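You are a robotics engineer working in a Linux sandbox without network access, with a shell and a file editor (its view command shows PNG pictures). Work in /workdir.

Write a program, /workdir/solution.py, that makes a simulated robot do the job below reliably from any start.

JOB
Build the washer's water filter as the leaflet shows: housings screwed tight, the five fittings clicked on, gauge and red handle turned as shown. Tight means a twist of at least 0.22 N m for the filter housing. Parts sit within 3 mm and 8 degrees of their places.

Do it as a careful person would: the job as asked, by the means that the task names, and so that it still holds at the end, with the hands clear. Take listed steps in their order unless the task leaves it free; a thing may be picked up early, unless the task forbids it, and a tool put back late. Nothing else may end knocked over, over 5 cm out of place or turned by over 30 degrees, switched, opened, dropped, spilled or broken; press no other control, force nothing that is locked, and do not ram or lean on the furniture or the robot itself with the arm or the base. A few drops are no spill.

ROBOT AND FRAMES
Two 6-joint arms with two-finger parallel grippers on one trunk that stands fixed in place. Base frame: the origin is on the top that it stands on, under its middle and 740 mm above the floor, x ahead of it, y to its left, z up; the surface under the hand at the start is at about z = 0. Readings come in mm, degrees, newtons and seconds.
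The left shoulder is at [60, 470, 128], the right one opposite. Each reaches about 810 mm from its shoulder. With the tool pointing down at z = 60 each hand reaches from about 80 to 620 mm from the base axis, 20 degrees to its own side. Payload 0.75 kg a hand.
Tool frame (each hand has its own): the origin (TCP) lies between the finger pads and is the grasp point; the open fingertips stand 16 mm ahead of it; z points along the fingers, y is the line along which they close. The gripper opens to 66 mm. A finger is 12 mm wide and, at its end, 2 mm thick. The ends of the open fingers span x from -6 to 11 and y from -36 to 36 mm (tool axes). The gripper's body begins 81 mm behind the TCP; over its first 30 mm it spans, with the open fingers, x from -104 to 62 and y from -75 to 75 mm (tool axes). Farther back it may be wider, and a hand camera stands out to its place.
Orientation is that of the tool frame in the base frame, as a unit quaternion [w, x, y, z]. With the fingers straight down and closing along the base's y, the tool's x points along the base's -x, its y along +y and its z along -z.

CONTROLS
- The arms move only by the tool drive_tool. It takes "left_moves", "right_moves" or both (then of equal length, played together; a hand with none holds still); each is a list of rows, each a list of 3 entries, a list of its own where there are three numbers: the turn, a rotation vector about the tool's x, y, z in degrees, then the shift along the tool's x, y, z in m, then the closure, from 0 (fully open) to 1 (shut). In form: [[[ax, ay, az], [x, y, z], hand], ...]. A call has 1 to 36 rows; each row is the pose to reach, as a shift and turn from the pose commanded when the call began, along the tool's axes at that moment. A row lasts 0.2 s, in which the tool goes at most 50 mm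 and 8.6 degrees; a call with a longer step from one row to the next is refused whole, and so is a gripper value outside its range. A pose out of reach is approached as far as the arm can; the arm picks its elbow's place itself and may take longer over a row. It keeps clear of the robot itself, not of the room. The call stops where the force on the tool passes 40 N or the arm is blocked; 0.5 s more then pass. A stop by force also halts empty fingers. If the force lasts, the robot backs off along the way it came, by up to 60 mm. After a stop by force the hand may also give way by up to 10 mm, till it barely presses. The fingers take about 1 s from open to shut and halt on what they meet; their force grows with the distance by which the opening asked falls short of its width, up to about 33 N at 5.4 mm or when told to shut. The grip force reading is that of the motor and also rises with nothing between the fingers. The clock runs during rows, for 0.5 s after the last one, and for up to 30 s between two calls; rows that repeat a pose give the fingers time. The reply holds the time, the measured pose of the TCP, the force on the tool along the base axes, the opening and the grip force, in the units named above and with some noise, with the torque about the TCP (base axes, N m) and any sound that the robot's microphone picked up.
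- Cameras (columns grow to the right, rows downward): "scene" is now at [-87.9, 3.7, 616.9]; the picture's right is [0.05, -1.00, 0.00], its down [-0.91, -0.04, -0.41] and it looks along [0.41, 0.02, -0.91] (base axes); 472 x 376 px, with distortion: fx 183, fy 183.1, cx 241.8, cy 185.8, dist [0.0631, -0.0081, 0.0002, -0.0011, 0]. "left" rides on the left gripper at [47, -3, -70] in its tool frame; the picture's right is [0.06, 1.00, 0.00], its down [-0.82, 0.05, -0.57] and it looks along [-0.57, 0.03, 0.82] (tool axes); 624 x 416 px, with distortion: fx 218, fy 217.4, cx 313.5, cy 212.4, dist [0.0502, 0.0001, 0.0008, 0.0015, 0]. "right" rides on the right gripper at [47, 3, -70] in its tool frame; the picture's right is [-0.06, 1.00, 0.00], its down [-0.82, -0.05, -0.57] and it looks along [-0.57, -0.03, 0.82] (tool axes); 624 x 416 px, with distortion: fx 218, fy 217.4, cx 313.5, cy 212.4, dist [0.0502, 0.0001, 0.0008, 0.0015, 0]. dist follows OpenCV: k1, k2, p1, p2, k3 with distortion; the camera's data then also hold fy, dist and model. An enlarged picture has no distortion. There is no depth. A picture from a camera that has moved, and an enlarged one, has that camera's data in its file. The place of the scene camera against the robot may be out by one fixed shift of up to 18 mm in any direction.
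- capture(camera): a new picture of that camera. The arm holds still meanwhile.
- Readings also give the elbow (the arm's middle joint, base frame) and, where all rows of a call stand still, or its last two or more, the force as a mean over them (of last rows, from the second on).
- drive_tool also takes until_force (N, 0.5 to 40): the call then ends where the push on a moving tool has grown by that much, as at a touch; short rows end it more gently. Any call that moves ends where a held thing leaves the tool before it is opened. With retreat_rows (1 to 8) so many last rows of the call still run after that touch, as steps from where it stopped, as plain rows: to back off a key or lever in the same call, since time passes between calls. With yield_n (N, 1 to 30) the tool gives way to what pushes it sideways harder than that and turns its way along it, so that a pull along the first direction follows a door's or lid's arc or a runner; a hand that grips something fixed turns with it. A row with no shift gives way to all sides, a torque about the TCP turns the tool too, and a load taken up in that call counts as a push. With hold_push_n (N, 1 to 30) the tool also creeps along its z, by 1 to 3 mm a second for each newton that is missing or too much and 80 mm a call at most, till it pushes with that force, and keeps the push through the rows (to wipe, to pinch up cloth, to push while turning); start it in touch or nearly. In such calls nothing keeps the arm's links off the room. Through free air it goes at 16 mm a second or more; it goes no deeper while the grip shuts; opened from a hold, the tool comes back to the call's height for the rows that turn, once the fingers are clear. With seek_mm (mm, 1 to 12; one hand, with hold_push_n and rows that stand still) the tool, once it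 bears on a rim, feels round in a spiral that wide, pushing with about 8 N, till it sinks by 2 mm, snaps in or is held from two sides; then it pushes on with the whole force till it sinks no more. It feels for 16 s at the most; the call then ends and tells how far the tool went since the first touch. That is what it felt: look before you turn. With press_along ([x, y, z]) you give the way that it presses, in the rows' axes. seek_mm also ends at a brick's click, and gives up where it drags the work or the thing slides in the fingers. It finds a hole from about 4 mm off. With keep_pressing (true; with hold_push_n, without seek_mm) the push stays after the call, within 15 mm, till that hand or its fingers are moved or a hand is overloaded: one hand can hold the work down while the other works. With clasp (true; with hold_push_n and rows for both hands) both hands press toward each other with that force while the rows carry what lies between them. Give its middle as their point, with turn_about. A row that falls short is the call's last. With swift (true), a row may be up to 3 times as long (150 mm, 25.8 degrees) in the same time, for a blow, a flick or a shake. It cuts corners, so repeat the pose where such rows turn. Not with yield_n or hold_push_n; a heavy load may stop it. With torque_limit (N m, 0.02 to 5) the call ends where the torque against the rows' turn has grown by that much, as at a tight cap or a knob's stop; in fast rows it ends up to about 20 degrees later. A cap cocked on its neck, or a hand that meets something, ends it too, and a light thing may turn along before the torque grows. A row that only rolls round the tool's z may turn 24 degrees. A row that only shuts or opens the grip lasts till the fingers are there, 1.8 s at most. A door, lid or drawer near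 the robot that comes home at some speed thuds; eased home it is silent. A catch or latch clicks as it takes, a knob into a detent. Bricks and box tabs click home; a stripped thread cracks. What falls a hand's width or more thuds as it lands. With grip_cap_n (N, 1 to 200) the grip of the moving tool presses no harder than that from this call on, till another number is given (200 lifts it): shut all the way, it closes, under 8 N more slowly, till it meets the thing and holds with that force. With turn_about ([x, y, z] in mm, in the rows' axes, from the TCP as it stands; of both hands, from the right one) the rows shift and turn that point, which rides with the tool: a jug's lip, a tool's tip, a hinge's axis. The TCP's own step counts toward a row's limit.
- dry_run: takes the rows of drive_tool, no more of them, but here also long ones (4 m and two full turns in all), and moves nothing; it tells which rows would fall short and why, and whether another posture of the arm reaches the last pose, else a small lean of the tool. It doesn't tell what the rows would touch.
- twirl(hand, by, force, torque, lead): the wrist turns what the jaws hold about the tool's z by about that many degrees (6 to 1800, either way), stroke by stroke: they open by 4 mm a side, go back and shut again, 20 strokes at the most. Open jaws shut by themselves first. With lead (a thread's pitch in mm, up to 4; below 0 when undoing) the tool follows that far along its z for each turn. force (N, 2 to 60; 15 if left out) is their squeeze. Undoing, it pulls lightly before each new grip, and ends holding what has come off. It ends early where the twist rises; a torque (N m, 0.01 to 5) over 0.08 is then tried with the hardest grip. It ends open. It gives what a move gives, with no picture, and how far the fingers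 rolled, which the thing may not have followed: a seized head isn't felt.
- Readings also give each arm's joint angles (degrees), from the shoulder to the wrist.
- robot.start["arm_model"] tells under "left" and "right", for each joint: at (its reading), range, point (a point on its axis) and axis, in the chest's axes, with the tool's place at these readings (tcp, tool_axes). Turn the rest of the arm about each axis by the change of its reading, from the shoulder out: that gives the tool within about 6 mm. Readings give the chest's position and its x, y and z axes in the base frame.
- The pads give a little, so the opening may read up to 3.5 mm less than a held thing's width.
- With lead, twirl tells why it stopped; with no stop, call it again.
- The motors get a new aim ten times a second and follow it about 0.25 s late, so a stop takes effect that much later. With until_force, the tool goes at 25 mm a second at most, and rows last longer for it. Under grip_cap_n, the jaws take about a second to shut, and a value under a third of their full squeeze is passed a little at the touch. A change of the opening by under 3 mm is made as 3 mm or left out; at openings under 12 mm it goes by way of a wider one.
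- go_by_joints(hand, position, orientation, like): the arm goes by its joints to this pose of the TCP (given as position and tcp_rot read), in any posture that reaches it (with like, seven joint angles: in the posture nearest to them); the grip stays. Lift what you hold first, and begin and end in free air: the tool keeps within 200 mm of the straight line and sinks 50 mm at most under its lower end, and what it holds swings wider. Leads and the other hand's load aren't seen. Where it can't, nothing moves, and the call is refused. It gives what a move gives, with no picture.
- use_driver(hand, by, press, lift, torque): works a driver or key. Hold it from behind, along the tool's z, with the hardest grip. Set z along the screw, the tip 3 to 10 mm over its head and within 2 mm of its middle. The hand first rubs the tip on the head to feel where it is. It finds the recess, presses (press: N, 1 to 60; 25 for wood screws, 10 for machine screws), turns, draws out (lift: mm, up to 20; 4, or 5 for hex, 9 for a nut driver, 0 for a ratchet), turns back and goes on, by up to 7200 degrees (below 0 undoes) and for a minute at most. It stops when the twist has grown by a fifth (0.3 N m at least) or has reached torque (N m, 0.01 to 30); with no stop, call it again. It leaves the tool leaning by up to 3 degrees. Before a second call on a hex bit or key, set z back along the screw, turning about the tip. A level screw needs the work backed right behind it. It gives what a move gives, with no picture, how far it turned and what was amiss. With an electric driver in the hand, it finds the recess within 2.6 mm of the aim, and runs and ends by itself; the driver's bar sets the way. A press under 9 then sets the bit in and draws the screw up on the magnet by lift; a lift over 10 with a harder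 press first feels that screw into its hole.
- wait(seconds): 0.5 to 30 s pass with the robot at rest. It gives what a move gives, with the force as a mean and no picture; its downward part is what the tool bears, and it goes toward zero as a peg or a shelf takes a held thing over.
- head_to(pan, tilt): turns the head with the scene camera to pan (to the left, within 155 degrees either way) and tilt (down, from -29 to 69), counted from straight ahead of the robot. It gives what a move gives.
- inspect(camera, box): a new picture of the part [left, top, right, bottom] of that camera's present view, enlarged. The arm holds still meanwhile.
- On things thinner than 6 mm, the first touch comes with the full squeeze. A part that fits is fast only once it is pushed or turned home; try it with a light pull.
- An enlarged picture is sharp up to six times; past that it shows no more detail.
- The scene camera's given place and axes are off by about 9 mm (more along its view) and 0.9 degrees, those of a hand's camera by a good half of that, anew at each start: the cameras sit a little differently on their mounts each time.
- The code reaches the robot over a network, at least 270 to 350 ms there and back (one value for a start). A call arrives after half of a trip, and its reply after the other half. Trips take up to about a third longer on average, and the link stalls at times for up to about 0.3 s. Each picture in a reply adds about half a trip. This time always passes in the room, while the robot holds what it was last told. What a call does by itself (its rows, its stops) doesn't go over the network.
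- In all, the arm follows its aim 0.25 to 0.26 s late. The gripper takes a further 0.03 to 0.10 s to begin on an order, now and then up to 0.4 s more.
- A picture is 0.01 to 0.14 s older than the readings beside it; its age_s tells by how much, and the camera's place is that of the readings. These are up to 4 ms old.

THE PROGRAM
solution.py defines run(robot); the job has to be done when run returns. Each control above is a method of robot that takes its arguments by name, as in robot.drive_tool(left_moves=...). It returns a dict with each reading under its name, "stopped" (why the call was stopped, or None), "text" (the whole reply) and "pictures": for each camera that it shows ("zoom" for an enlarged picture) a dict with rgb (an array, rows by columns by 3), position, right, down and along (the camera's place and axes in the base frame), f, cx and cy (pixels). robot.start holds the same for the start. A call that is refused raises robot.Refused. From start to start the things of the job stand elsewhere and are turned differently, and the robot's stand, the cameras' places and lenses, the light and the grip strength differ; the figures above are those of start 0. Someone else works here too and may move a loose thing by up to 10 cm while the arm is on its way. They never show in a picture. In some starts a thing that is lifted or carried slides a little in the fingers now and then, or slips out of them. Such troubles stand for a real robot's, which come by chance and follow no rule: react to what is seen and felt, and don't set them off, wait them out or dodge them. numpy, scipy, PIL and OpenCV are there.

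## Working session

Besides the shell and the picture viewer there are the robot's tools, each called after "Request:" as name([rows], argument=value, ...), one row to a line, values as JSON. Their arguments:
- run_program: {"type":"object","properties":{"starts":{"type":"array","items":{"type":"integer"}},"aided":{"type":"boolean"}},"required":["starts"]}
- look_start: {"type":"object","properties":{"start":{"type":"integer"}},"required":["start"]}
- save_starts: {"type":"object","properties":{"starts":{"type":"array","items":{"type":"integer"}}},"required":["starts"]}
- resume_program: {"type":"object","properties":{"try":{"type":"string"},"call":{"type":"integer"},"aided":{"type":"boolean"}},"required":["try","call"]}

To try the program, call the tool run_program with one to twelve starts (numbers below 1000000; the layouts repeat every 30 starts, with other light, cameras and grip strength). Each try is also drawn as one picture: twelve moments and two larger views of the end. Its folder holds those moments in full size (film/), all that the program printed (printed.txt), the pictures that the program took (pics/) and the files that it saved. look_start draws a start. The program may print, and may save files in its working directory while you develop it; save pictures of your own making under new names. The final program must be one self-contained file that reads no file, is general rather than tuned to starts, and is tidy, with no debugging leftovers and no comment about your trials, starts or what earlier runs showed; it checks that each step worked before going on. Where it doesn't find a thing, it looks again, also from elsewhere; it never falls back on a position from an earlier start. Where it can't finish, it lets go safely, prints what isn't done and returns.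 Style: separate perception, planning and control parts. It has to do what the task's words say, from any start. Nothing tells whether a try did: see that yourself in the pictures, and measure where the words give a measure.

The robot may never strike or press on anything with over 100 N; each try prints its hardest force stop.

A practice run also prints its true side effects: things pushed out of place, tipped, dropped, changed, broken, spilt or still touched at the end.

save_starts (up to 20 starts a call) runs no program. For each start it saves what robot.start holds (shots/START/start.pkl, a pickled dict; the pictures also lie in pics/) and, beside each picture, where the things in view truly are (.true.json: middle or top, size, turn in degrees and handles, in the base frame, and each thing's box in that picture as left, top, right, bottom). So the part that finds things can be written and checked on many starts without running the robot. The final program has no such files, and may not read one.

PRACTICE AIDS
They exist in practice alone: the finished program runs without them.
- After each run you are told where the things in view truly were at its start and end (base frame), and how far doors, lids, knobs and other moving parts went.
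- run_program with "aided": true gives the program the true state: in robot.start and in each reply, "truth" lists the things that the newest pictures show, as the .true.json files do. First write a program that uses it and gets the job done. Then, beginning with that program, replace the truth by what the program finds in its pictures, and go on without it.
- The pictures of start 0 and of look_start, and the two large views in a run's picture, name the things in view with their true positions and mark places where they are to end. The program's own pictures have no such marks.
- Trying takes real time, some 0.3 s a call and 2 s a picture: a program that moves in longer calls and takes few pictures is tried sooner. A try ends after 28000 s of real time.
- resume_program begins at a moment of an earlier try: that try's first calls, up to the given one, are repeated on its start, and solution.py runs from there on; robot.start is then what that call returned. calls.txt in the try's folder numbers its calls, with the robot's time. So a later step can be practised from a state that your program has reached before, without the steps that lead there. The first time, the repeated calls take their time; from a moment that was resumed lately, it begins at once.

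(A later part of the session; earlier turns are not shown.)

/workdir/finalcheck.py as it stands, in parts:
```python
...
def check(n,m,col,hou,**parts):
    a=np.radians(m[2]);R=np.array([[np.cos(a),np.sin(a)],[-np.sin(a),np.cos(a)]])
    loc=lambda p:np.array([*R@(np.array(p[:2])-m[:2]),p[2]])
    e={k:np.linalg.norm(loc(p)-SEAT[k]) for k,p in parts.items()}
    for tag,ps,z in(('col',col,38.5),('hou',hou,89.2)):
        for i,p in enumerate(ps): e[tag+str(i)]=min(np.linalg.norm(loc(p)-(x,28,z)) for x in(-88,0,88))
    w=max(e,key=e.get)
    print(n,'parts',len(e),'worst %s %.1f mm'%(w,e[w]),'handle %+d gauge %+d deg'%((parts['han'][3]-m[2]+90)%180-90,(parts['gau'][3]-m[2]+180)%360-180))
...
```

Request:
run_program(starts=[210,211,212,213,214,215,216,217,218,219,220,221])

```text
start 210: the program ran to its end; ended at 2092 s after 1530 calls; force stops 0; side effects: none; picture: runs/035_start210/film.png
truly, at the start (base frame, mm): filter manifold middle [209.0, 7.0, 34.0], turned -107.0 degrees; sealing collar middle [389.0, 377.0, 5.0], turned -160.0 degrees; sediment cartridge middle [129.0, -248.0, 46.0], turned 86.0 degrees; sealing collar middle [281.0, 356.0, 5.0], turned -132.0 degrees; carbon cartridge middle [432.0, 68.0, 46.0], turned -34.0 degrees; sealing collar middle [370.0, 224.0, 5.0], turned 127.0 degrees; resin cartridge middle [380.0, -140.0, 46.0], turned 62.0 degrees; filter housing middle [489.0, 262.0, 27.0], turned 9.0 degrees; filter housing middle [80.0, 280.0, 27.0], turned -42.0 degrees; filter housing middle [439.0, 482.0, 27.0], turned -87.0 degrees; inlet coupling middle [360.0, -81.0, 13.0], turned -8.0 degrees; outlet coupling middle [257.0, -341.0, 13.0], turned -41.0 degrees; valve handle middle [295.0,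 -249.0, 12.0], turned -137.0 degrees; bleed cap middle [456.0, -222.0, 10.0], turned -34.0 degrees; pressure gauge middle [389.0, -276.0, 17.0], turned 112.0 degrees; filter leaflet middle [623.0, -65.0, 133.0], turned -89.0 degrees
truly, at the end (base frame, mm): filter manifold middle [209.0, 7.0, 34.0], turned -107.0 degrees; sediment cartridge middle [261.0, 83.0, 80.0], turned 115.0 degrees; carbon cartridge middle [235.0, -1.0, 80.0], turned -63.0 degrees; resin cartridge middle [211.0, -86.0, 80.0], turned 89.0 degrees; filter housing middle [236.0, -1.0, 89.0], turned 70.0 degrees; filter housing middle [261.0, 83.0, 89.0], turned -40.0 degrees; filter housing middle [211.0, -86.0, 89.0], turned 114.0 degrees; inlet coupling middle [215.0, 149.0, 59.0], turned 44.0 degrees; outlet coupling middle [135.0, -115.0, 59.0], turned 109.0 degrees; valve handle middle [194.0, 80.0, 53.0], turned -108.0 degrees; bleed cap middle [175.0, 17.0, 48.0], turned -52.0 degrees; pressure gauge middle [156.0, -46.0, 55.0], turned -106.0 degrees
housing: stopped in row 7 (left hand): the held thing left the tool; the commanded pose is now the measured one
housing: stopped in row 5 (right hand): the held thing left the tool; the commanded pose is now the measured one
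The water filter is built.

start 211: the program ran to its end; ended at 2176 s after 1887 calls; force stops 0; side effects: none; picture: runs/035_start211/film.png
truly, at the start (base frame, mm): filter manifold middle [217.0, -10.0, 34.0], turned -97.0 degrees; sealing collar middle [307.0, 243.0, 5.0], turned -8.0 degrees; sediment cartridge middle [388.0, -193.0, 46.0], turned 19.0 degrees; sealing collar middle [297.0, 393.0, 5.0], turned -102.0 degrees; carbon cartridge middle [365.0, -24.0, 46.0], turned 155.0 degrees; sealing collar middle [208.0, 395.0, 5.0], turned 114.0 degrees; resin cartridge middle [304.0, -385.0, 46.0], turned -159.0 degrees; filter housing middle [185.0, 245.0, 27.0], turned 178.0 degrees; filter housing middle [405.0, 173.0, 27.0], turned -80.0 degrees; filter housing middle [417.0, 368.0, 27.0], turned 165.0 degrees; inlet coupling middle [113.0, -287.0, 13.0], turned 178.0 degrees; outlet coupling middle [395.0, -436.0, 13.0], turned 33.0 degrees; valve handle middle [456.0, -190.0, 12.0], turned -28.0 degrees; bleed cap middle [98.0, -202.0, 10.0], turned -115.0 degrees; pressure gauge middle [422.0, -303.0, 17.0], turned 136.0 degrees; filter leaflet middle [636.0, 137.0, 133.0], turned -97.0 degrees
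truly, at the end (base frame, mm): filter manifold middle [217.0, -10.0, 34.0], turned -98.0 degrees; sediment cartridge middle [256.0, 75.0, 80.0], turned 81.0 degrees; sealing collar middle [234.0, -101.0, 39.0], turned -119.0 degrees; carbon cartridge middle [245.0, -14.0, 80.0], turned -164.0 degrees; sealing collar middle [244.0, -14.0, 39.0], turned 135.0 degrees; resin cartridge middle [233.0, -101.0, 80.0], turned -107.0 degrees; filter housing middle [245.0, -13.0, 89.0], turned 127.0 degrees; filter housing middle [256.0, 74.0, 89.0], turned 33.0 degrees; filter housing middle [233.0, -101.0, 89.0], turned 78.0 degrees; inlet coupling middle [199.0, 132.0, 59.0], turned -53.0 degrees; outlet coupling middle [163.0, -142.0, 59.0], turned -172.0 degrees; valve handle middle [190.0, 60.0, 53.0], turned 84.0 degrees; bleed cap middle [181.0, -5.0, 48.0], turned -92.0 degrees; pressure gauge middle [173.0, -70.0, 55.0], turned -98.0 degrees
pressure gauge: stopped in row 7 (right hand): the held thing left the tool; the commanded pose is now the measured one
collar: stopped in row 1 (right hand): the held thing left the tool; the commanded pose is now the measured one
The water filter is built.

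start 212: the program ran to its end; ended at 1893 s after 1390 calls; force stops 0; side effects: none; picture: runs/035_start212/film.png
truly, at the start (base frame, mm): filter manifold middle [262.0, -60.0, 34.0], turned -83.0 degrees; sealing collar middle [344.0, 295.0, 5.0], turned 24.0 degrees; sediment cartridge middle [327.0, -316.0, 46.0], turned 91.0 degrees; sealing collar middle [156.0, 317.0, 5.0], turned 28.0 degrees; carbon cartridge middle [437.0, -181.0, 46.0], turned 114.0 degrees; sealing collar middle [472.0, -81.0, 5.0], turned -16.0 degrees; resin cartridge middle [327.0, -393.0, 46.0], turned 172.0 degrees; filter housing middle [416.0, 41.0, 27.0], turned 68.0 degrees; filter housing middle [434.0, 183.0, 27.0], turned 175.0 degrees; filter housing middle [112.0, 200.0, 27.0], turned 158.0 degrees; inlet coupling middle [483.0, -275.0, 13.0], turned 34.0 degrees; outlet coupling middle [239.0, -481.0, 13.0], turned -43.0 degrees; valve handle middle [124.0, -230.0, 12.0], turned 50.0 degrees; bleed cap middle [396.0, -347.0, 10.0], turned -74.0 degrees; pressure gauge middle [432.0, -425.0, 17.0], turned -81.0 degrees; filter leaflet middle [643.0, 28.0, 133.0], turned -83.0 degrees
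truly, at the end (base frame, mm): filter manifold middle [263.0, -60.0, 34.0], turned -83.0 degrees; sealing collar middle [291.0, -56.0, 39.0], turned 46.0 degrees; sediment cartridge middle [279.0, 31.0, 80.0], turned -83.0 degrees; sealing collar middle [301.0, -144.0, 39.0], turned 21.0 degrees; carbon cartridge middle [290.0, -57.0, 80.0], turned 133.0 degrees; sealing collar middle [280.0, 32.0, 39.0], turned 5.0 degrees; resin cartridge middle [301.0, -144.0, 80.0], turned -154.0 degrees; filter housing middle [280.0, 31.0, 89.0], turned -98.0 degrees; filter housing middle [290.0, -56.0, 89.0], turned -34.0 degrees; filter housing middle [301.0, -144.0, 89.0], turned 93.0 degrees; inlet coupling middle [210.0, 73.0, 59.0], turned -9.0 degrees; outlet coupling middle [243.0, -201.0, 59.0], turned 126.0 degrees; valve handle middle [219.0, 1.0, 53.0], turned 94.0 degrees; bleed cap middle [227.0, -64.0, 48.0], turned 171.0 degrees; pressure gauge middle [235.0, -130.0, 55.0], turned -84.0 degrees
The water filter is built.

start 213: the program ran to its end; ended at 2119 s after 1840 calls; force stops 0; side effects: none; picture: runs/035_start213/film.png
truly, at the start (base frame, mm): filter manifold middle [229.0, 99.0, 34.0], turned -91.0 degrees; sealing collar middle [212.0, 513.0, 5.0], turned -55.0 degrees; sediment cartridge middle [94.0, -36.0, 46.0], turned -151.0 degrees; sealing collar middle [263.0, 321.0, 5.0], turned -63.0 degrees; carbon cartridge middle [365.0, -63.0, 46.0], turned 22.0 degrees; sealing collar middle [403.0, 155.0, 5.0], turned -138.0 degrees; resin cartridge middle [412.0, -306.0, 46.0], turned -33.0 degrees; filter housing middle [410.0, 308.0, 27.0], turned 101.0 degrees; filter housing middle [354.0, 431.0, 27.0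], turned -146.0 degrees; filter housing middle [162.0, 337.0, 27.0], turned 7.0 degrees; inlet coupling middle [390.0, 57.0, 13.0], turned -38.0 degrees; outlet coupling middle [-5.0, -281.0, 13.0], turned 101.0 degrees; valve handle middle [302.0, -138.0, 12.0], turned 148.0 degrees; bleed cap middle [174.0, -152.0, 10.0], turned 160.0 degrees; pressure gauge middle [255.0, -315.0, 17.0], turned 161.0 degrees; filter leaflet middle [625.0, 23.0, 133.0], turned -77.0 degrees
truly, at the end (base frame, mm): filter manifold middle [230.0, 99.0, 34.0], turned -92.0 degrees; sealing collar middle [255.0, 9.0, 39.0], turned -102.0 degrees; sediment cartridge middle [259.0, 186.0, 82.0], turned -147.0 degrees; sealing collar middle [260.0, 186.0, 39.0], turned -80.0 degrees; carbon cartridge middle [257.0, 98.0, 80.0], turned 11.0 degrees; sealing collar middle [257.0, 97.0, 39.0], turned -155.0 degrees; resin cartridge middle [256.0, 10.0, 80.0], turned 10.0 degrees; filter housing middle [258.0, 98.0, 89.0], turned 39.0 degrees; filter housing middle [255.0, 10.0, 89.0], turned 82.0 degrees; filter housing middle [260.0, 186.0, 89.0], turned 10.0 degrees; inlet coupling middle [197.0, 237.0, 59.0], turned -107.0 degrees; outlet coupling middle [190.0, -38.0, 59.0], turned -31.0 degrees; valve handle middle [195.0, 166.0, 53.0], turned 90.0 degrees; bleed cap middle [194.0, 100.0, 48.0], turned 175.0 degrees; pressure gauge middle [192.0, 34.0, 55.0], turned -92.0 degrees
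valve handle: the fingers closed to 33.8 mm on the valve handle
housing: a pose was out of reach
The water filter is built.

start 214: the program ran to its end; ended at 2177 s after 2205 calls; force stops 0; side effects: none; picture: runs/035_start214/film.png
truly, at the start (base frame, mm): filter manifold middle [147.0, -10.0, 34.0], turned -95.0 degrees; sealing collar middle [342.0, -67.0, 5.0], turned 150.0 degrees; sediment cartridge middle [514.0, -326.0, 46.0], turned -159.0 degrees; sealing collar middle [240.0, 234.0, 5.0], turned 41.0 degrees; carbon cartridge middle [383.0, -220.0, 46.0], turned 44.0 degrees; sealing collar middle [106.0, 219.0, 5.0], turned 156.0 degrees; resin cartridge middle [325.0, -324.0, 46.0], turned 34.0 degrees; filter housing middle [373.0, 44.0, 27.0], turned -129.0 degrees; filter housing middle [376.0, 221.0, 27.0], turned 23.0 degrees; filter housing middle [221.0, 356.0, 27.0], turned 39.0 degrees; inlet coupling middle [286.0, -232.0, 13.0], turned 133.0 degrees; outlet coupling middle [343.0, -502.0, 13.0], turned -178.0 degrees; valve handle middle [513.0, -143.0, 12.0], turned 14.0 degrees; bleed cap middle [153.0, -227.0, 10.0], turned 176.0 degrees; pressure gauge middle [442.0, -314.0, 17.0], turned -17.0 degrees; filter leaflet middle [669.0, -155.0, 133.0], turned -95.0 degrees
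truly, at the end (base frame, mm): filter manifold middle [147.0, -11.0, 34.0], turned -95.0 degrees; sealing collar middle [174.0, -13.0, 39.0], turned 172.0 degrees; sediment cartridge middle [182.0, 75.0, 80.0], turned -132.0 degrees; sealing collar middle [167.0, -101.0, 39.0], turned -68.0 degrees; carbon cartridge middle [175.0, -14.0, 80.0], turned 69.0 degrees; sealing collar middle [183.0, 74.0, 39.0], turned 159.0 degrees; resin cartridge middle [168.0, -102.0, 80.0], turned 75.0 degrees; filter housing middle [182.0, 75.0, 89.0], turned 4.0 degrees; filter housing middle [175.0, -13.0, 89.0], turned 68.0 degrees; filter housing middle [168.0, -101.0, 89.0], turned 69.0 degrees; inlet coupling middle [123.0, 130.0, 59.0], turned -125.0 degrees; outlet coupling middle [100.0, -145.0, 59.0], turned 176.0 degrees; valve handle middle [117.0, 58.0, 53.0], turned 84.0 degrees; bleed cap middle [111.0, -8.0, 48.0], turned 172.0 degrees; pressure gauge middle [106.0, -74.0, 55.0], turned -95.0 degrees
housing: the housing is not where it was
The water filter is built.

start 215: the program ran to its end; ended at 2117 s after 1849 calls; force stops 0; side effects: none; picture: runs/035_start215/film.png
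truly, at the start (base frame, mm): filter manifold middle [272.0, 35.0, 34.0], turned -92.0 degrees; sealing collar middle [66.0, 137.0, 5.0], turned 167.0 degrees; sediment cartridge middle [253.0, -319.0, 46.0], turned 7.0 degrees; sealing collar middle [178.0, 308.0, 5.0], turned -24.0 degrees; carbon cartridge middle [346.0, -191.0, 46.0], turned -102.0 degrees; sealing collar middle [467.0, -62.0, 5.0], turned 14.0 degrees; resin cartridge middle [388.0, -101.0, 46.0], turned -43.0 degrees; filter housing middle [299.0, 364.0, 27.0], turned 39.0 degrees; filter housing middle [540.0, 254.0, 27.0], turned 7.0 degrees; filter housing middle [439.0, 174.0, 27.0], turned 98.0 degrees; inlet coupling middle [385.0, 52.0, 13.0], turned 46.0 degrees; outlet coupling middle [143.0, -135.0, 13.0], turned 176.0 degrees; valve handle middle [404.0, -18.0, 12.0], turned -90.0 degrees; bleed cap middle [57.0, -189.0, 10.0], turned 72.0 degrees; pressure gauge middle [522.0, -166.0, 17.0], turned -80.0 degrees; filter leaflet middle [673.0, -49.0, 133.0], turned -89.0 degrees
truly, at the end (base frame, mm): filter manifold middle [272.0, 35.0, 34.0], turned -92.0 degrees; sealing collar middle [297.0, -53.0, 39.0], turned -103.0 degrees; sediment cartridge middle [302.0, 123.0, 80.0], turned 47.0 degrees; sealing collar middle [302.0, 123.0, 39.0], turned -24.0 degrees; carbon cartridge middle [300.0, 35.0, 80.0], turned -55.0 degrees; sealing collar middle [299.0, 35.0, 39.0], turned -79.0 degrees; resin cartridge middle [296.0, -54.0, 80.0], turned -32.0 degrees; filter housing middle [300.0, 34.0, 89.0], turned 65.0 degrees; filter housing middle [297.0, -54.0, 89.0], turned 101.0 degrees; filter housing middle [302.0, 122.0, 89.0], turned 37.0 degrees; inlet coupling middle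 [240.0, 174.0, 59.0], turned 14.0 degrees; outlet coupling middle [231.0, -102.0, 59.0], turned 149.0 degrees; valve handle middle [238.0, 102.0, 53.0], turned -91.0 degrees; bleed cap middle [236.0, 36.0, 48.0], turned 56.0 degrees; pressure gauge middle [234.0, -30.0, 55.0], turned -91.0 degrees
The water filter is built.

start 216: the program ran to its end; ended at 2162 s after 1953 calls; force stops 0; side effects: none; picture: runs/035_start216/film.png
truly, at the start (base frame, mm): filter manifold middle [206.0, -45.0, 34.0], turned -84.0 degrees; sealing collar middle [6.0, 294.0, 5.0], turned 26.0 degrees; sediment cartridge middle [-48.0, -95.0, 46.0], turned -1.0 degrees; sealing collar middle [260.0, 273.0, 5.0], turned 97.0 degrees; carbon cartridge middle [396.0, -77.0, 46.0], turned -88.0 degrees; sealing collar middle [232.0, 361.0, 5.0], turned 44.0 degrees; resin cartridge middle [249.0, -263.0, 46.0], turned 179.0 degrees; filter housing middle [365.0, 49.0, 27.0], turned -55.0 degrees; filter housing middle [149.0, 194.0, 27.0], turned -11.0 degrees; filter housing middle [433.0, 321.0, 27.0], turned 28.0 degrees; inlet coupling middle [176.0, -266.0, 13.0], turned -1.0 degrees; outlet coupling middle [307.0, -287.0, 13.0], turned -16.0 degrees; valve handle middle [-6.0, -290.0, 12.0], turned 72.0 degrees; bleed cap middle [120.0, -251.0, 10.0], turned -101.0 degrees; pressure gauge middle [410.0, -323.0, 17.0], turned -150.0 degrees; filter leaflet middle [575.0, -15.0, 133.0], turned -102.0 degrees
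truly, at the end (base frame, mm): filter manifold middle [205.0, -45.0, 34.0], turned -83.0 degrees; sealing collar middle [243.0, -129.0, 39.0], turned 108.0 degrees; sediment cartridge middle [222.0, 46.0, 80.0], turned 97.0 degrees; sealing collar middle [222.0, 46.0, 38.0], turned 76.0 degrees; carbon cartridge middle [233.0, -42.0, 80.0], turned -69.0 degrees; sealing collar middle [233.0, -41.0, 39.0], turned -1.0 degrees; resin cartridge middle [243.0, -130.0, 80.0], turned -160.0 degrees; filter housing middle [233.0, -42.0, 89.0], turned 49.0 degrees; filter housing middle [222.0, 46.0, 89.0], turned 1.0 degrees; filter housing middle [243.0, -129.0, 89.0], turned 96.0 degrees; inlet coupling middle [153.0, 88.0, 59.0], turned -35.0 degrees; outlet coupling middle [185.0, -186.0, 60.0], turned -166.0 degrees; valve handle middle [161.0, 16.0, 53.0], turned 95.0 degrees; bleed cap middle [169.0, -49.0, 48.0], turned -80.0 degrees; pressure gauge middle [177.0, -115.0, 55.0], turned -83.0 degrees
The water filter is built.

start 217: the program ran to its end; ended at 2090 s after 1635 calls; force stops 0; side effects: none; picture: runs/035_start217/film.png
truly, at the start (base frame, mm): filter manifold middle [275.0, -26.0, 34.0], turned -90.0 degrees; sealing collar middle [11.0, 102.0, 5.0], turned 116.0 degrees; sediment cartridge middle [257.0, -258.0, 46.0], turned -88.0 degrees; sealing collar middle [34.0, 268.0, 5.0], turned -34.0 degrees; carbon cartridge middle [27.0, -267.0, 46.0], turned -10.0 degrees; sealing collar middle [232.0, 236.0, 5.0], turned 131.0 degrees; resin cartridge middle [393.0, -192.0, 46.0], turned -56.0 degrees; filter housing middle [423.0, -85.0, 27.0], turned -21.0 degrees; filter housing middle [381.0, 319.0,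 27.0], turned 46.0 degrees; filter housing middle [212.0, 368.0, 27.0], turned -81.0 degrees; inlet coupling middle [475.0, -434.0, 13.0], turned 80.0 degrees; outlet coupling middle [195.0, -289.0, 13.0], turned -37.0 degrees; valve handle middle [362.0, -276.0, 12.0], turned -105.0 degrees; bleed cap middle [385.0, -424.0, 10.0], turned 112.0 degrees; pressure gauge middle [106.0, -97.0, 17.0], turned 93.0 degrees; filter leaflet middle [625.0, 49.0, 133.0], turned -94.0 degrees
truly, at the end (base frame, mm): filter manifold middle [278.0, -24.0, 34.0], turned -91.0 degrees; sediment cartridge middle [307.0, 64.0, 80.0], turned -45.0 degrees; sealing collar middle [305.0, -113.0, 39.0], turned -19.0 degrees; carbon cartridge middle [307.0, -25.0, 80.0], turned -57.0 degrees; sealing collar middle [308.0, 63.0, 39.0], turned 138.0 degrees; resin cartridge middle [306.0, -113.0, 80.0], turned -44.0 degrees; filter housing middle [307.0, 63.0, 89.0], turned 26.0 degrees; filter housing middle [305.0, -113.0, 89.0], turned 100.0 degrees; filter housing middle [306.0, -25.0, 89.0], turned -39.0 degrees; inlet coupling middle [244.0, 114.0, 59.0], turned -47.0 degrees; outlet coupling middle [241.0, -162.0, 59.0], turned 176.0 degrees; valve handle middle [243.0, 42.0, 53.0], turned 89.0 degrees; bleed cap middle [242.0, -24.0, 48.0], turned -174.0 degrees; pressure gauge middle [241.0, -90.0, 55.0], turned -90.0 degrees
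The water filter is built.

start 218: the program ran to its end; ended at 1976 s after 1554 calls; force stops 0; side effects: none; picture: runs/035_start218/film.png
truly, at the start (base frame, mm): filter manifold middle [277.0, -76.0, 34.0], turned -90.0 degrees; sealing collar middle [426.0, 79.0, 5.0], turned -24.0 degrees; sediment cartridge middle [539.0, -365.0, 46.0], turned -109.0 degrees; sealing collar middle [188.0, 165.0, 5.0], turned -62.0 degrees; carbon cartridge middle [468.0, -294.0, 46.0], turned 94.0 degrees; sealing collar middle [466.0, 355.0, 5.0], turned -55.0 degrees; resin cartridge middle [395.0, -106.0, 46.0], turned 31.0 degrees; filter housing middle [409.0, 207.0, 27.0], turned 22.0 degrees; filter housing middle [279.0, 365.0, 27.0], turned 83.0 degrees; filter housing middle [290.0, 207.0, 27.0], turned 62.0 degrees; inlet coupling middle [396.0, -178.0, 13.0], turned 165.0 degrees; outlet coupling middle [137.0, -283.0, 13.0], turned 176.0 degrees; valve handle middle [386.0, -8.0, 12.0], turned -129.0 degrees; bleed cap middle [127.0, -325.0, 10.0], turned 78.0 degrees; pressure gauge middle [391.0, -333.0, 17.0], turned -39.0 degrees; filter leaflet middle [673.0, -33.0, 133.0], turned -100.0 degrees
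truly, at the end (base frame, mm): filter manifold middle [277.0, -77.0, 34.0], turned -90.0 degrees; sediment cartridge middle [305.0, 11.0, 80.0], turned -175.0 degrees; carbon cartridge middle [304.0, -78.0, 80.0], turned 125.0 degrees; sealing collar middle [305.0, -165.0, 39.0], turned -97.0 degrees; resin cartridge middle [305.0, -165.0, 80.0], turned 46.0 degrees; filter housing middle [305.0, -77.0, 89.0], turned 108.0 degrees; filter housing middle [305.0, -165.0, 89.0], turned 85.0 degrees; filter housing middle [305.0, 11.0, 89.0], turned 40.0 degrees; inlet coupling middle [240.0, 61.0, 59.0], turned 60.0 degrees; outlet coupling middle [241.0, -215.0, 59.0], turned 124.0 degrees; valve handle middle [241.0, -11.0, 53.0], turned 89.0 degrees; bleed cap middle [241.0, -77.0, 48.0], turned 64.0 degrees; pressure gauge middle [241.0, -143.0, 55.0], turned -91.0 degrees
The water filter is built.

start 219: the program ran to its end; ended at 2138 s after 1802 calls; force stops 0; side effects: none; picture: runs/035_start219/film.png
truly, at the start (base frame, mm): filter manifold middle [301.0, -68.0, 34.0], turned -88.0 degrees; sealing collar middle [440.0, 55.0, 5.0], turned -38.0 degrees; sediment cartridge middle [204.0, -439.0, 46.0], turned -96.0 degrees; sealing collar middle [298.0, 389.0, 5.0], turned -124.0 degrees; carbon cartridge middle [383.0, -309.0, 46.0], turned -175.0 degrees; sealing collar middle [298.0, 158.0, 5.0], turned -73.0 degrees; resin cartridge middle [344.0, -513.0, 46.0], turned 139.0 degrees; filter housing middle [353.0, 263.0, 27.0], turned -10.0 degrees; filter housing middle [482.0, 337.0, 27.0], turned 75.0 degrees; filter housing middle [157.0, 265.0, 27.0], turned -79.0 degrees; inlet coupling middle [492.0, -247.0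, 13.0], turned -147.0 degrees; outlet coupling middle [175.0, -227.0, 13.0], turned 14.0 degrees; valve handle middle [267.0, -294.0, 12.0], turned 89.0 degrees; bleed cap middle [419.0, -158.0, 10.0], turned 15.0 degrees; pressure gauge middle [263.0, -364.0, 17.0], turned 81.0 degrees; filter leaflet middle [658.0, -157.0, 133.0], turned -90.0 degrees
truly, at the end (base frame, mm): filter manifold middle [301.0, -69.0, 34.0], turned -88.0 degrees; sealing collar middle [325.0, 20.0, 39.0], turned -46.0 degrees; sediment cartridge middle [327.0, 20.0, 80.0], turned -77.0 degrees; sealing collar middle [331.0, -156.0, 39.0], turned -180.0 degrees; carbon cartridge middle [330.0, -69.0, 80.0], turned -143.0 degrees; sealing collar middle [330.0, -68.0, 39.0], turned -93.0 degrees; resin cartridge middle [333.0, -157.0, 81.0], turned -176.0 degrees; filter housing middle [326.0, 20.0, 89.0], turned -109.0 degrees; filter housing middle [332.0, -156.0, 89.0], turned 39.0 degrees; filter housing middle [329.0, -68.0, 89.0], turned 75.0 degrees; inlet coupling middle [261.0, 68.0, 59.0], turned 152.0 degrees; outlet coupling middle [270.0, -208.0, 59.0], turned 167.0 degrees; valve handle middle [263.0, -4.0, 53.0], turned -87.0 degrees; bleed cap middle [265.0, -70.0, 48.0], turned 62.0 degrees; pressure gauge middle [267.0, -136.0, 55.0], turned -89.0 degrees
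The water filter is built.

start 220: the program ran to its end; ended at 4575 s after 3185 calls; force stops 0; side effects: none; picture: runs/035_start220/film.png
truly, at the start (base frame, mm): filter manifold middle [154.0, 10.0, 34.0], turned 82.0 degrees; sealing collar middle [190.0, 376.0, 5.0], turned -103.0 degrees; sediment cartridge middle [41.0, -243.0, 46.0], turned -9.0 degrees; sealing collar middle [325.0, 378.0, 5.0], turned 17.0 degrees; carbon cartridge middle [374.0, -346.0, 46.0], turned 75.0 degrees; sealing collar middle [90.0, 271.0, 5.0], turned 157.0 degrees; resin cartridge middle [291.0, -113.0, 46.0], turned 125.0 degrees; filter housing middle [385.0, -99.0, 27.0], turned -26.0 degrees; filter housing middle [351.0, 86.0, 27.0], turned -80.0 degrees; filter housing middle [261.0, 240.0, 27.0], turned 6.0 degrees; inlet coupling middle [205.0, -326.0, 13.0], turned 125.0 degrees; outlet coupling middle [363.0, -268.0, 13.0], turned -48.0 degrees; valve handle middle [105.0, -303.0, 12.0], turned -81.0 degrees; bleed cap middle [261.0, -418.0, 10.0], turned -30.0 degrees; pressure gauge middle [31.0, -308.0, 17.0], turned -33.0 degrees; filter leaflet middle [570.0, -101.0, 133.0], turned -86.0 degrees
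truly, at the end (base frame, mm): filter manifold middle [154.0, 10.0, 34.0], turned 81.0 degrees; sealing collar middle [127.0, 14.0, 39.0], turned -149.0 degrees; sediment cartridge middle [113.0, -74.0, 80.0], turned -18.0 degrees; sealing collar middle [140.0, 100.0, 39.0], turned -28.0 degrees; carbon cartridge middle [126.0, 13.0, 80.0], turned 140.0 degrees; sealing collar middle [113.0, -73.0, 39.0], turned 146.0 degrees; resin cartridge middle [140.0, 101.0, 80.0], turned 118.0 degrees; filter housing middle [140.0, 101.0, 97.0], turned 26.0 degrees; filter housing middle [113.0, -73.0, 89.0], turned 79.0 degrees; filter housing middle [127.0, 14.0, 89.0], turned 41.0 degrees; inlet coupling middle [169.0, -132.0, 60.0], turned 37.0 degrees; outlet coupling middle [211.0, 141.0, 59.0], turned -54.0 degrees; valve handle middle [180.0, -61.0, 53.0], turned -99.0 degrees; bleed cap middle [190.0, 4.0, 48.0], turned 52.0 degrees; pressure gauge middle [200.0, 69.0, 56.0], turned 84.0 degrees
pressure gauge: the pressure gauge is not on its seat
pressure gauge: the pressure gauge is not where it was
pressure gauge: the pressure gauge is not where it was
pressure gauge: the pressure gauge is not where it was
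pressure gauge: the pressure gauge is not where it was
pressure gauge: the pressure gauge is not where it was
pressure gauge: the pressure gauge is not where it was
pressure gauge: the pressure gauge is not where it was
housing: stopped in row 5 (left hand): the held thing left the tool; the commanded pose is now the measured one
housing: the manifold is not where it was
housing: the manifold is not where it was
housing: the manifold is not where it was
housing: the manifold is not where it was
housing: the manifold is not where it was
housing: the manifold is not where it was
housing: the manifold is not where it was
housing: the manifold is not where it was
Not done: pressure gauge, housing

start 221: the program ran to its end; ended at 2224 s after 2002 calls; force stops 0; side effects: none; picture: runs/035_start221/film.png
truly, at the start (base frame, mm): filter manifold middle [260.0, 1.0, 34.0], turned -94.0 degrees; sealing collar middle [351.0, 433.0, 5.0], turned -34.0 degrees; sediment cartridge middle [117.0, -294.0, 46.0], turned 24.0 degrees; sealing collar middle [277.0, 256.0, 5.0], turned -6.0 degrees; carbon cartridge middle [212.0, -463.0, 46.0], turned 13.0 degrees; sealing collar middle [402.0, 217.0, 5.0], turned -103.0 degrees; resin cartridge middle [444.0, -242.0, 46.0], turned 120.0 degrees; filter housing middle [101.0, 211.0, 27.0], turned 88.0 degrees; filter housing middle [439.0, 322.0, 27.0], turned -15.0 degrees; filter housing middle [452.0, -9.0, 27.0], turned -44.0 degrees; inlet coupling middle [118.0, -102.0, 13.0], turned -116.0 degrees; outlet coupling middle [130.0, -205.0, 13.0], turned 35.0 degrees; valve handle middle [400.0, -104.0, 12.0], turned -54.0 degrees; bleed cap middle [404.0, -334.0, 10.0], turned -166.0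 degrees; pressure gauge middle [323.0, -340.0, 17.0], turned -82.0 degrees; filter leaflet middle [624.0, 98.0, 133.0], turned -90.0 degrees
truly, at the end (base frame, mm): filter manifold middle [262.0, 9.0, 34.0], turned -94.0 degrees; sealing collar middle [283.0, -81.0, 39.0], turned -38.0 degrees; sediment cartridge middle [295.0, 95.0, 80.0], turned 38.0 degrees; carbon cartridge middle [289.0, 6.0, 80.0], turned 114.0 degrees; sealing collar middle [296.0, 93.0, 39.0], turned -118.0 degrees; resin cartridge middle [283.0, -82.0, 80.0], turned 142.0 degrees; filter housing middle [290.0, 7.0, 89.0], turned -68.0 degrees; filter housing middle [283.0, -81.0, 89.0], turned 97.0 degrees; filter housing middle [296.0, 94.0, 89.0], turned 21.0 degrees; inlet coupling middle [236.0, 149.0, 60.0], turned 4.0 degrees; outlet coupling middle [216.0, -126.0, 59.0], turned 146.0 degrees; valve handle middle [231.0, 77.0, 53.0], turned 86.0 degrees; bleed cap middle [226.0, 11.0, 48.0], turned -125.0 degrees; pressure gauge middle [221.0, -55.0, 55.0], turned -94.0 degrees
housing: the arm did not arrive
The water filter is built.
```

```bash
cd /workdir
cat > chk035.py <<'EOF'
from finalcheck import check
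check(210,(209,7,-107),[],[(236,-1,89),(261,83,89),(211,-86,89)],sed=(261,83,80),car=(235,-1,80),res=(211,-86,80),inl=(215,149,59),out=(135,-115,59),han=(194,80,53,-108),cap=(175,17,48),gau=(156,-46,55,-106))
check(211,(217,-10,-98),[(234,-101,39),(244,-14,39)],[(245,-13,89),(256,74,89),(233,-101,89)],sed=(256,75,80),car=(245,-14,80),res=(233,-101,80),inl=(199,132,59),out=(163,-142,59),han=(190,60,53,84),cap=(181,-5,48),gau=(173,-70,55,-98))
check(212,(263,-60,-83),[(291,-56,39),(301,-144,39),(280,32,39)],[(280,31,89),(290,-56,89),(301,-144,89)],sed=(279,31,80),car=(290,-57,80),res=(301,-144,80),inl=(210,73,59),out=(243,-201,59),han=(219,1,53,94),cap=(227,-64,48),gau=(235,-130,55,-84))
check(213,(230,99,-92),[(255,9,39),(260,186,39),(257,97,39)],[(258,98,89),(255,10,89),(260,186,89)],sed=(259,186,82),car=(257,98,80),res=(256,10,80),inl=(197,237,59),out=(190,-38,59),han=(195,166,53,90),cap=(194,100,48),gau=(192,34,55,-92))
check(214,(147,-11,-95),[(174,-13,39),(167,-101,39),(183,74,39)],[(182,75,89),(175,-13,89),(168,-101,89)],sed=(182,75,80),car=(175,-14,80),res=(168,-102,80),inl=(123,130,59),out=(100,-145,59),han=(117,58,53,84),cap=(111,-8,48),gau=(106,-74,55,-95))
check(215,(272,35,-92),[(297,-53,39),(302,123,39),(299,35,39)],[(300,34,89),(297,-54,89),(302,122,89)],sed=(302,123,80),car=(300,35,80),res=(296,-54,80),inl=(240,174,59),out=(231,-102,59),han=(238,102,53,-91),cap=(236,36,48),gau=(234,-30,55,-91))
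check(216,(205,-45,-83),[(243,-129,39),(222,46,38),(233,-41,39)],[(233,-42,89),(222,46,89),(243,-129,89)],sed=(222,46,80),car=(233,-42,80),res=(243,-130,80),inl=(153,88,59),out=(185,-186,60),han=(161,16,53,95),cap=(169,-49,48),gau=(177,-115,55,-83))
check(217,(278,-24,-91),[(305,-113,39),(308,63,39)],[(307,63,89),(305,-113,89),(306,-25,89)],sed=(307,64,80),car=(307,-25,80),res=(306,-113,80),inl=(244,114,59),out=(241,-162,59),han=(243,42,53,89),cap=(242,-24,48),gau=(241,-90,55,-90))
check(218,(277,-77,-90),[(305,-165,39)],[(305,-77,89),(305,-165,89),(305,11,89)],sed=(305,11,80),car=(304,-78,80),res=(305,-165,80),inl=(240,61,59),out=(241,-215,59),han=(241,-11,53,89),cap=(241,-77,48),gau=(241,-143,55,-91))
check(219,(301,-69,-88),[(325,20,39),(331,-156,39),(330,-68,39)],[(326,20,89),(332,-156,89),(329,-68,89)],sed=(327,20,80),car=(330,-69,80),res=(333,-157,81),inl=(261,68,59),out=(270,-208,59),han=(263,-4,53,-87),cap=(265,-70,48),gau=(267,-136,55,-89))
check(220,(154,10,81),[(127,14,39),(140,100,39),(113,-73,39)],[(140,101,97),(113,-73,89),(127,14,89)],sed=(113,-74,80),car=(126,13,80),res=(140,101,80),inl=(169,-132,60),out=(211,141,59),han=(180,-61,53,-99),cap=(190,4,48),gau=(200,69,56,84))
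check(221,(262,9,-94),[(283,-81,39),(296,93,39)],[(290,7,89),(283,-81,89),(296,94,89)],sed=(295,95,80),car=(289,6,80),res=(283,-82,80),inl=(236,149,60),out=(216,-126,59),han=(231,77,53,86),cap=(226,11,48),gau=(221,-55,55,-94))
EOF
python3 chk035.py; ls runs/035_start220 | head; cat strip.py; head -30 runs/035_start220/calls.txt | cut -c1-200; ls runs/035_start220/pics | wc -l
```

```text
210 parts 11 worst res 1.2 mm handle -1 gauge +1 deg
211 parts 13 worst sed 2.0 mm handle +2 gauge +0 deg
212 parts 14 worst col2 1.3 mm handle -3 gauge -1 deg
213 parts 14 worst sed 2.7 mm handle +2 gauge +0 deg
214 parts 14 worst res 1.2 mm handle -1 gauge +0 deg
215 parts 14 worst col1 1.6 mm handle +1 gauge +1 deg
216 parts 14 worst out 1.3 mm handle -2 gauge +0 deg
217 parts 13 worst res 1.6 mm handle +0 gauge +1 deg
218 parts 12 worst car 1.4 mm handle -1 gauge -1 deg
219 parts 14 worst res 1.6 mm handle +1 gauge -1 deg
220 parts 14 worst hou0 7.8 mm handle +0 gauge +3 deg
221 parts 13 worst col1 1.9 mm handle +0 gauge +0 deg
calls.txt
film
film.png
pics
printed.txt
solution.py
# strip.py RUN from to out [cols scale]: contact sheet of the program's hand-camera pictures by file number
import os,sys
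from PIL import Image,ImageDraw
run,a,b,out=sys.argv[1],int(sys.argv[2]),int(sys.argv[3]),sys.argv[4];cols=int(sys.argv[5]) if len(sys.argv)>5 else 5;sc=float(sys.argv[6]) if len(sys.argv)>6 else 0.55
d=f'/workdir/runs/{run}/pics/'
fs=[f for n,f in sorted((int(f.split('_')[0]),f) for f in os.listdir(d) if f.endswith('.png')) if a<=n<=b and ('left' in f or 'right' in f)]
w,h=int(624*sc),int(416*sc);W=Image.new('RGB',(w*cols,h*-(-len(fs)//cols)))
for i,f in enumerate(fs):
    im=Image.open(d+f).convert('RGB').resize((w,h),Image.LANCZOS);ImageDraw.Draw(im).text((4,4),f[:-4],fill=(255,255,0));W.paste(im,(w*(i%cols),h*(i//cols)))
W.save(out);print(len(fs))
1 1.0 s go_by_joints
2 4.1 s drive_tool
3 5.2 s go_by_joints
4 9.9 s drive_tool
5 11.3 s head_to
6 11.7 s capture
7 12.2 s inspect
8 12.8 s inspect
9 13.3 s inspect
10 13.9 s inspect
11 14.5 s inspect
12 15.1 s inspect
13 15.6 s inspect
14 16.2 s inspect
15 35.2 s drive_tool
16 35.6 s capture
17 39.2 s drive_tool
18 39.6 s capture
19 45.0 s drive_tool
20 46.1 s drive_tool
21 46.4 s capture
22 50.3 s drive_tool
23 50.6 s capture
24 53.9 s drive_tool
25 54.2 s capture
26 57.6 s drive_tool
27 58.0 s capture
28 63.1 s drive_tool
29 68.0 s drive_tool
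30 69.2 s drive_tool
1298
```

View /workdir/runs/035_start220/film.png

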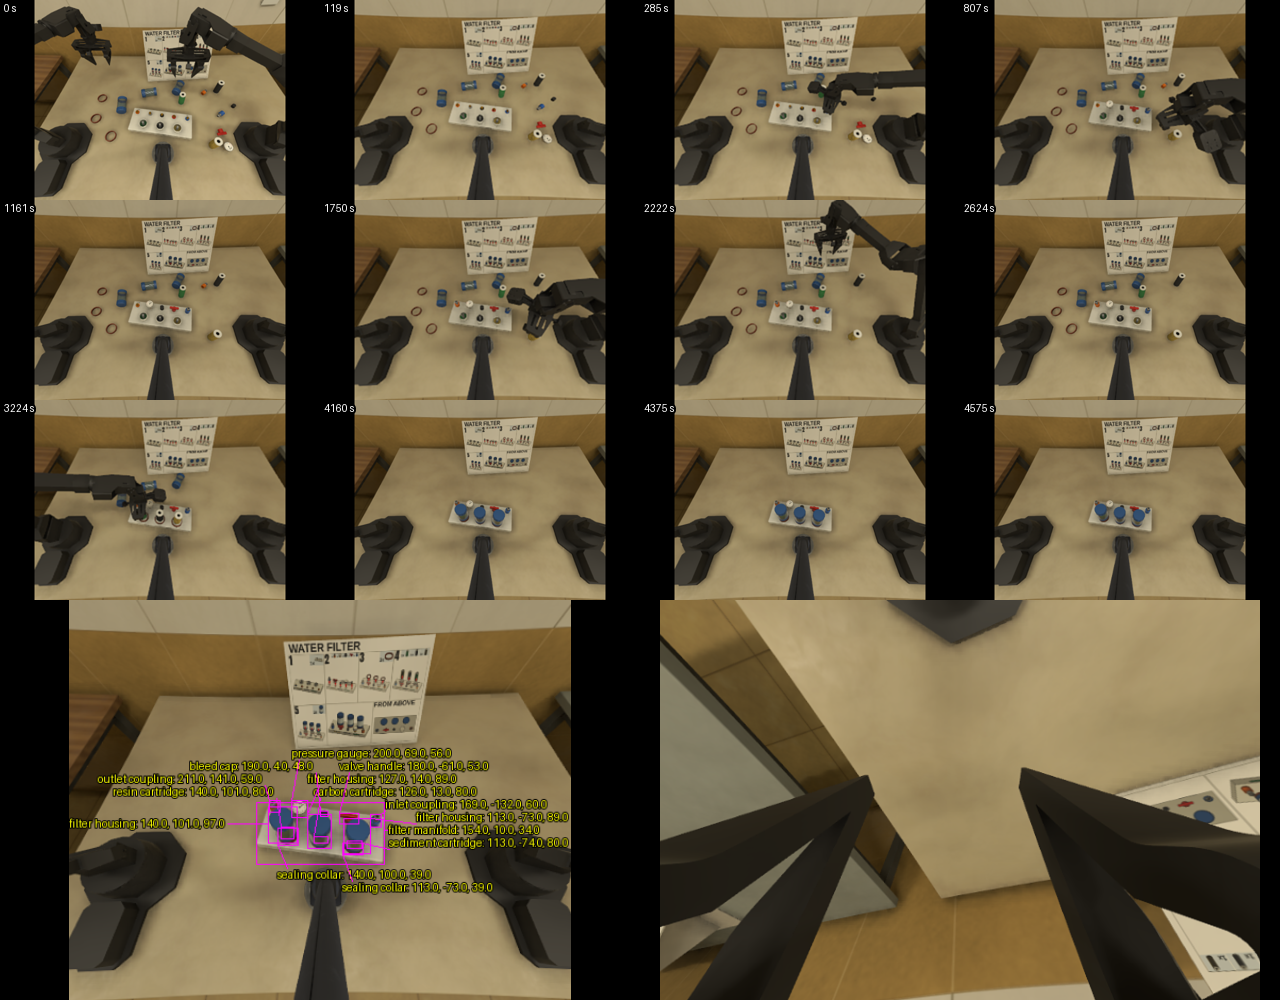

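```bash
cd /workdir && cat runs/035_start220/printed.txt | head -3; python3 - <<'EOF'
import os,re
d='runs/035_start220/'
calls=[l.split() for l in open(d+'calls.txt')]
fs=sorted((int(f.split('_')[0]),f) for f in os.listdir(d+'pics') if f.endswith('.png') and not f.startswith('000'))
caps=[c for c in calls if c[3] in('capture','inspect')]
print(len(fs),len(caps),fs[:12])
s=''
for (n,f),c in zip(fs,caps):
    if 'zoom' in f: continue
    s+=f"{f[:-4]}@{c[0]}/{float(c[1]):.0f} "
print(s[:3000]);print('...');print(s[-2500:])
EOF
```

```text
pressure gauge: the pressure gauge is not on its seat
pressure gauge: the pressure gauge is not where it was
pressure gauge: the pressure gauge is not where it was
646 646 [(8, '008_scene.png'), (9, '009_zoom.png'), (10, '010_zoom.png'), (11, '011_zoom.png'), (12, '012_zoom.png'), (13, '013_zoom.png'), (14, '014_zoom.png'), (15, '015_zoom.png'), (16, '016_zoom.png'), (19, '019_left.png'), (21, '021_left.png'), (25, '025_left.png')]
008_scene@6/12 019_left@16/36 021_left@18/40 025_left@21/46 028_left@23/51 030_left@25/54 033_left@27/58 039_right@31/70 041_right@33/74 045_right@36/81 048_right@38/85 050_right@40/89 053_right@42/93 104_right@88/128 107_right@91/131 114_right@97/141 132_right@113/153 140_right@120/164 165_right@144/176 169_right@147/180 175_right@152/187 177_right@154/191 179_right@156/193 181_right@158/195 200_right@175/220 437_right@405/312 440_right@408/316 447_right@414/325 500_right@466/349 509_right@474/360 541_right@505/377 579_right@542/406 582_right@545/410 589_right@551/420 605_right@567/434 614_right@575/444 618_right@579/462 622_right@582/466 629_right@589/477 631_right@591/481 633_right@593/483 652_right@611/508 678_right@636/524 681_right@639/527 687_right@645/536 690_right@648/543 693_right@650/545 710_right@667/570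 721_right@677/578 724_right@680/582 729_right@685/590 732_right@688/598 734_right@690/600 742_right@697/610 762_right@717/640 768_scene@722/652 779_left@733/671 781_left@735/675 784_left@738/684 787_left@740/689 789_left@742/692 791_left@744/696 794_left@747/704 796_left@749/710 798_left@751/713 800_left@753/718 804_left@756/726 806_left@758/733 810_right@762/748 812_right@764/753 815_right@767/761 818_right@769/767 820_right@771/770 822_right@773/775 825_right@776/784 827_right@778/789 829_right@780/794 831_right@782/799 835_right@785/807 837_right@787/812 840_left@790/822 842_left@792/827 845_left@795/835 847_left@797/841 849_left@799/844 851_left@801/849 855_left@804/857 857_left@806/862 859_left@808/867 861_left@810/872 864_left@813/880 866_left@815/885 885_left@834/899 891_scene@839/914 902_left@850/933 904_left@852/938 907_left@855/946 909_left@857/951 911_left@859/954 913_left@861/958 917_left@864/966 919_left@866/972 921_left@868/975 923_left@870/980 926_left@873/988 928_left@875/994 932_right@879/1008 934_right@881/1013 938_right@884/1021 940_right@886/1027 942_right@888/1030 944_right@890/1036 947_right@893/1044 949_right@895/1049 951_right@897/1054 953_right@899/1059 956_right@902/1067 959_right@904/1073 962_left@907/1083 964_left@909/1087 967_left@912/1095 969_left@914/1101 971_left@916/1104 973_left@918/1109 976_left@921/1117 978_left@923/1122 980_left@925/1127 983_left@927/1132 986_left@930/1140 988_left@932/1146 990_left@934/1150 995_scene@939/1161 1006_left@950/1180 1008_left@952/1185 1011_left@955/1193 1013_left@957/1198 1015_left@959/1201 1017_left@961/1206 1020_left@964/1214 1022_left@966/1219 1024_left@968/1222 1027_left@970/1227 1030_left@973/1236 1032_left@975/1243 1036_right@979/1257 1038_right@981/1262 1041_right@984/1270 1043_right@986/1275 1045_right@988/1279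 1047_right@990/1284 1051_right@993/1293 1053_right@995/1298 1055_right@997/1304 1057_right@999/1308 1060_right@1002/1317 1062_right@1004/1322 1065_left@1007/1332 1067_left@1009/1337 1070_left@1012/1345 1072_left@1014/1350 1074_left@1016/1354 1076_left@1018/1359 1080_left@1021/1367 1082_left@1023/1372 1084_left@1025/1377 1086_left@1027/1382 1089_left@1030
...
285_right@2213/3169 2290_left@2218/3185 2293_left@2221/3188 2298_left@2226/3196 2300_left@2228/3200 2302_left@2230/3202 2333_left@2260/3242 2344_left@2271/3258 2347_left@2274/3261 2352_left@2279/3270 2363_left@2290/3282 2370_left@2297/3292 2381_right@2308/3309 2384_right@2311/3312 2389_right@2316/3320 2394_right@2321/3325 2396_right@2323/3327 2403_right@2330/3340 2405_right@2332/3342 2419_right@2346/3362 2422_right@2349/3371 2440_right@2366/3411 2456_right@2382/3449 2475_right@2401/3493 2501_right@2427/3532 2565_left@2491/3570 2569_left@2494/3574 2576_left@2501/3586 2599_left@2524/3602 2605_left@2530/3610 2622_left@2547/3630 2625_left@2550/3634 2630_left@2555/3642 2639_scene@2564/3655 2650_left@2575/3670 2652_left@2577/3675 2655_left@2580/3683 2657_left@2582/3688 2696_right@2621/3716 2699_right@2624/3719 2705_right@2630/3730 2734_right@2659/3752 2742_right@2667/3764 2778_right@2703/3789 2781_right@2706/3792 2787_right@2712/3802 2792_right@2717/3809 2797_right@2722/3818 2799_right@2724/3820 2801_right@2726/3822 2813_right@2738/3840 2817_right@2741/3849 2835_right@2759/3891 2854_right@2778/3935 2873_right@2797/3978 2897_right@2821/4012 2956_left@2880/4049 2960_left@2883/4053 2965_left@2888/4062 2986_left@2909/4077 2993_left@2916/4087 3019_left@2942/4103 3022_left@2945/4107 3027_left@2950/4114 3029_left@2952/4118 3031_left@2954/4120 3035_left@2958/4127 3046_left@2969/4142 3049_left@2972/4151 3053_scene@2976/4160 3064_left@2987/4174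 3066_left@2989/4179 3069_left@2992/4187 3071_left@2994/4192 3073_left@2996/4196 3076_left@2999/4204 3080_scene@3003/4215 3091_left@3014/4228 3093_left@3016/4232 3096_left@3019/4241 3098_left@3021/4246 3100_left@3023/4250 3103_left@3026/4258 3107_scene@3030/4268 3118_left@3041/4280 3120_left@3043/4285 3123_left@3046/4293 3125_left@3048/4298 3127_left@3050/4302 3130_left@3053/4311 3134_scene@3057/4321 3145_left@3068/4334 3147_left@3070/4339 3150_left@3073/4347 3152_left@3075/4352 3154_left@3077/4356 3157_left@3080/4364 3161_scene@3084/4375 3172_left@3095/4388 3174_left@3097/4392 3177_left@3100/4401 3179_left@3102/4406 3181_left@3104/4410 3184_left@3107/4418 3188_scene@3111/4429 3199_left@3122/4442 3201_left@3124/4446 3204_left@3127/4455 3206_left@3129/4460 3208_left@3131/4464 3211_left@3134/4472 3215_scene@3138/4483 3226_left@3149/4496 3228_left@3151/4500 3231_left@3154/4509 3233_left@3156/4514 3235_left@3158/4518 3238_left@3161/4526 3242_scene@3165/4537 3253_left@3176/4550 3255_left@3178/4555 3258_left@3181/4563 3260_left@3183/4568 
```

```bash
cd /workdir && python3 strip.py 035_start220 678 765 v/s220a.png 3 0.7 && python3 strip.py 035_start220 3019 3104 v/s220b.png 4 0.55
```

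```text
13
20
```

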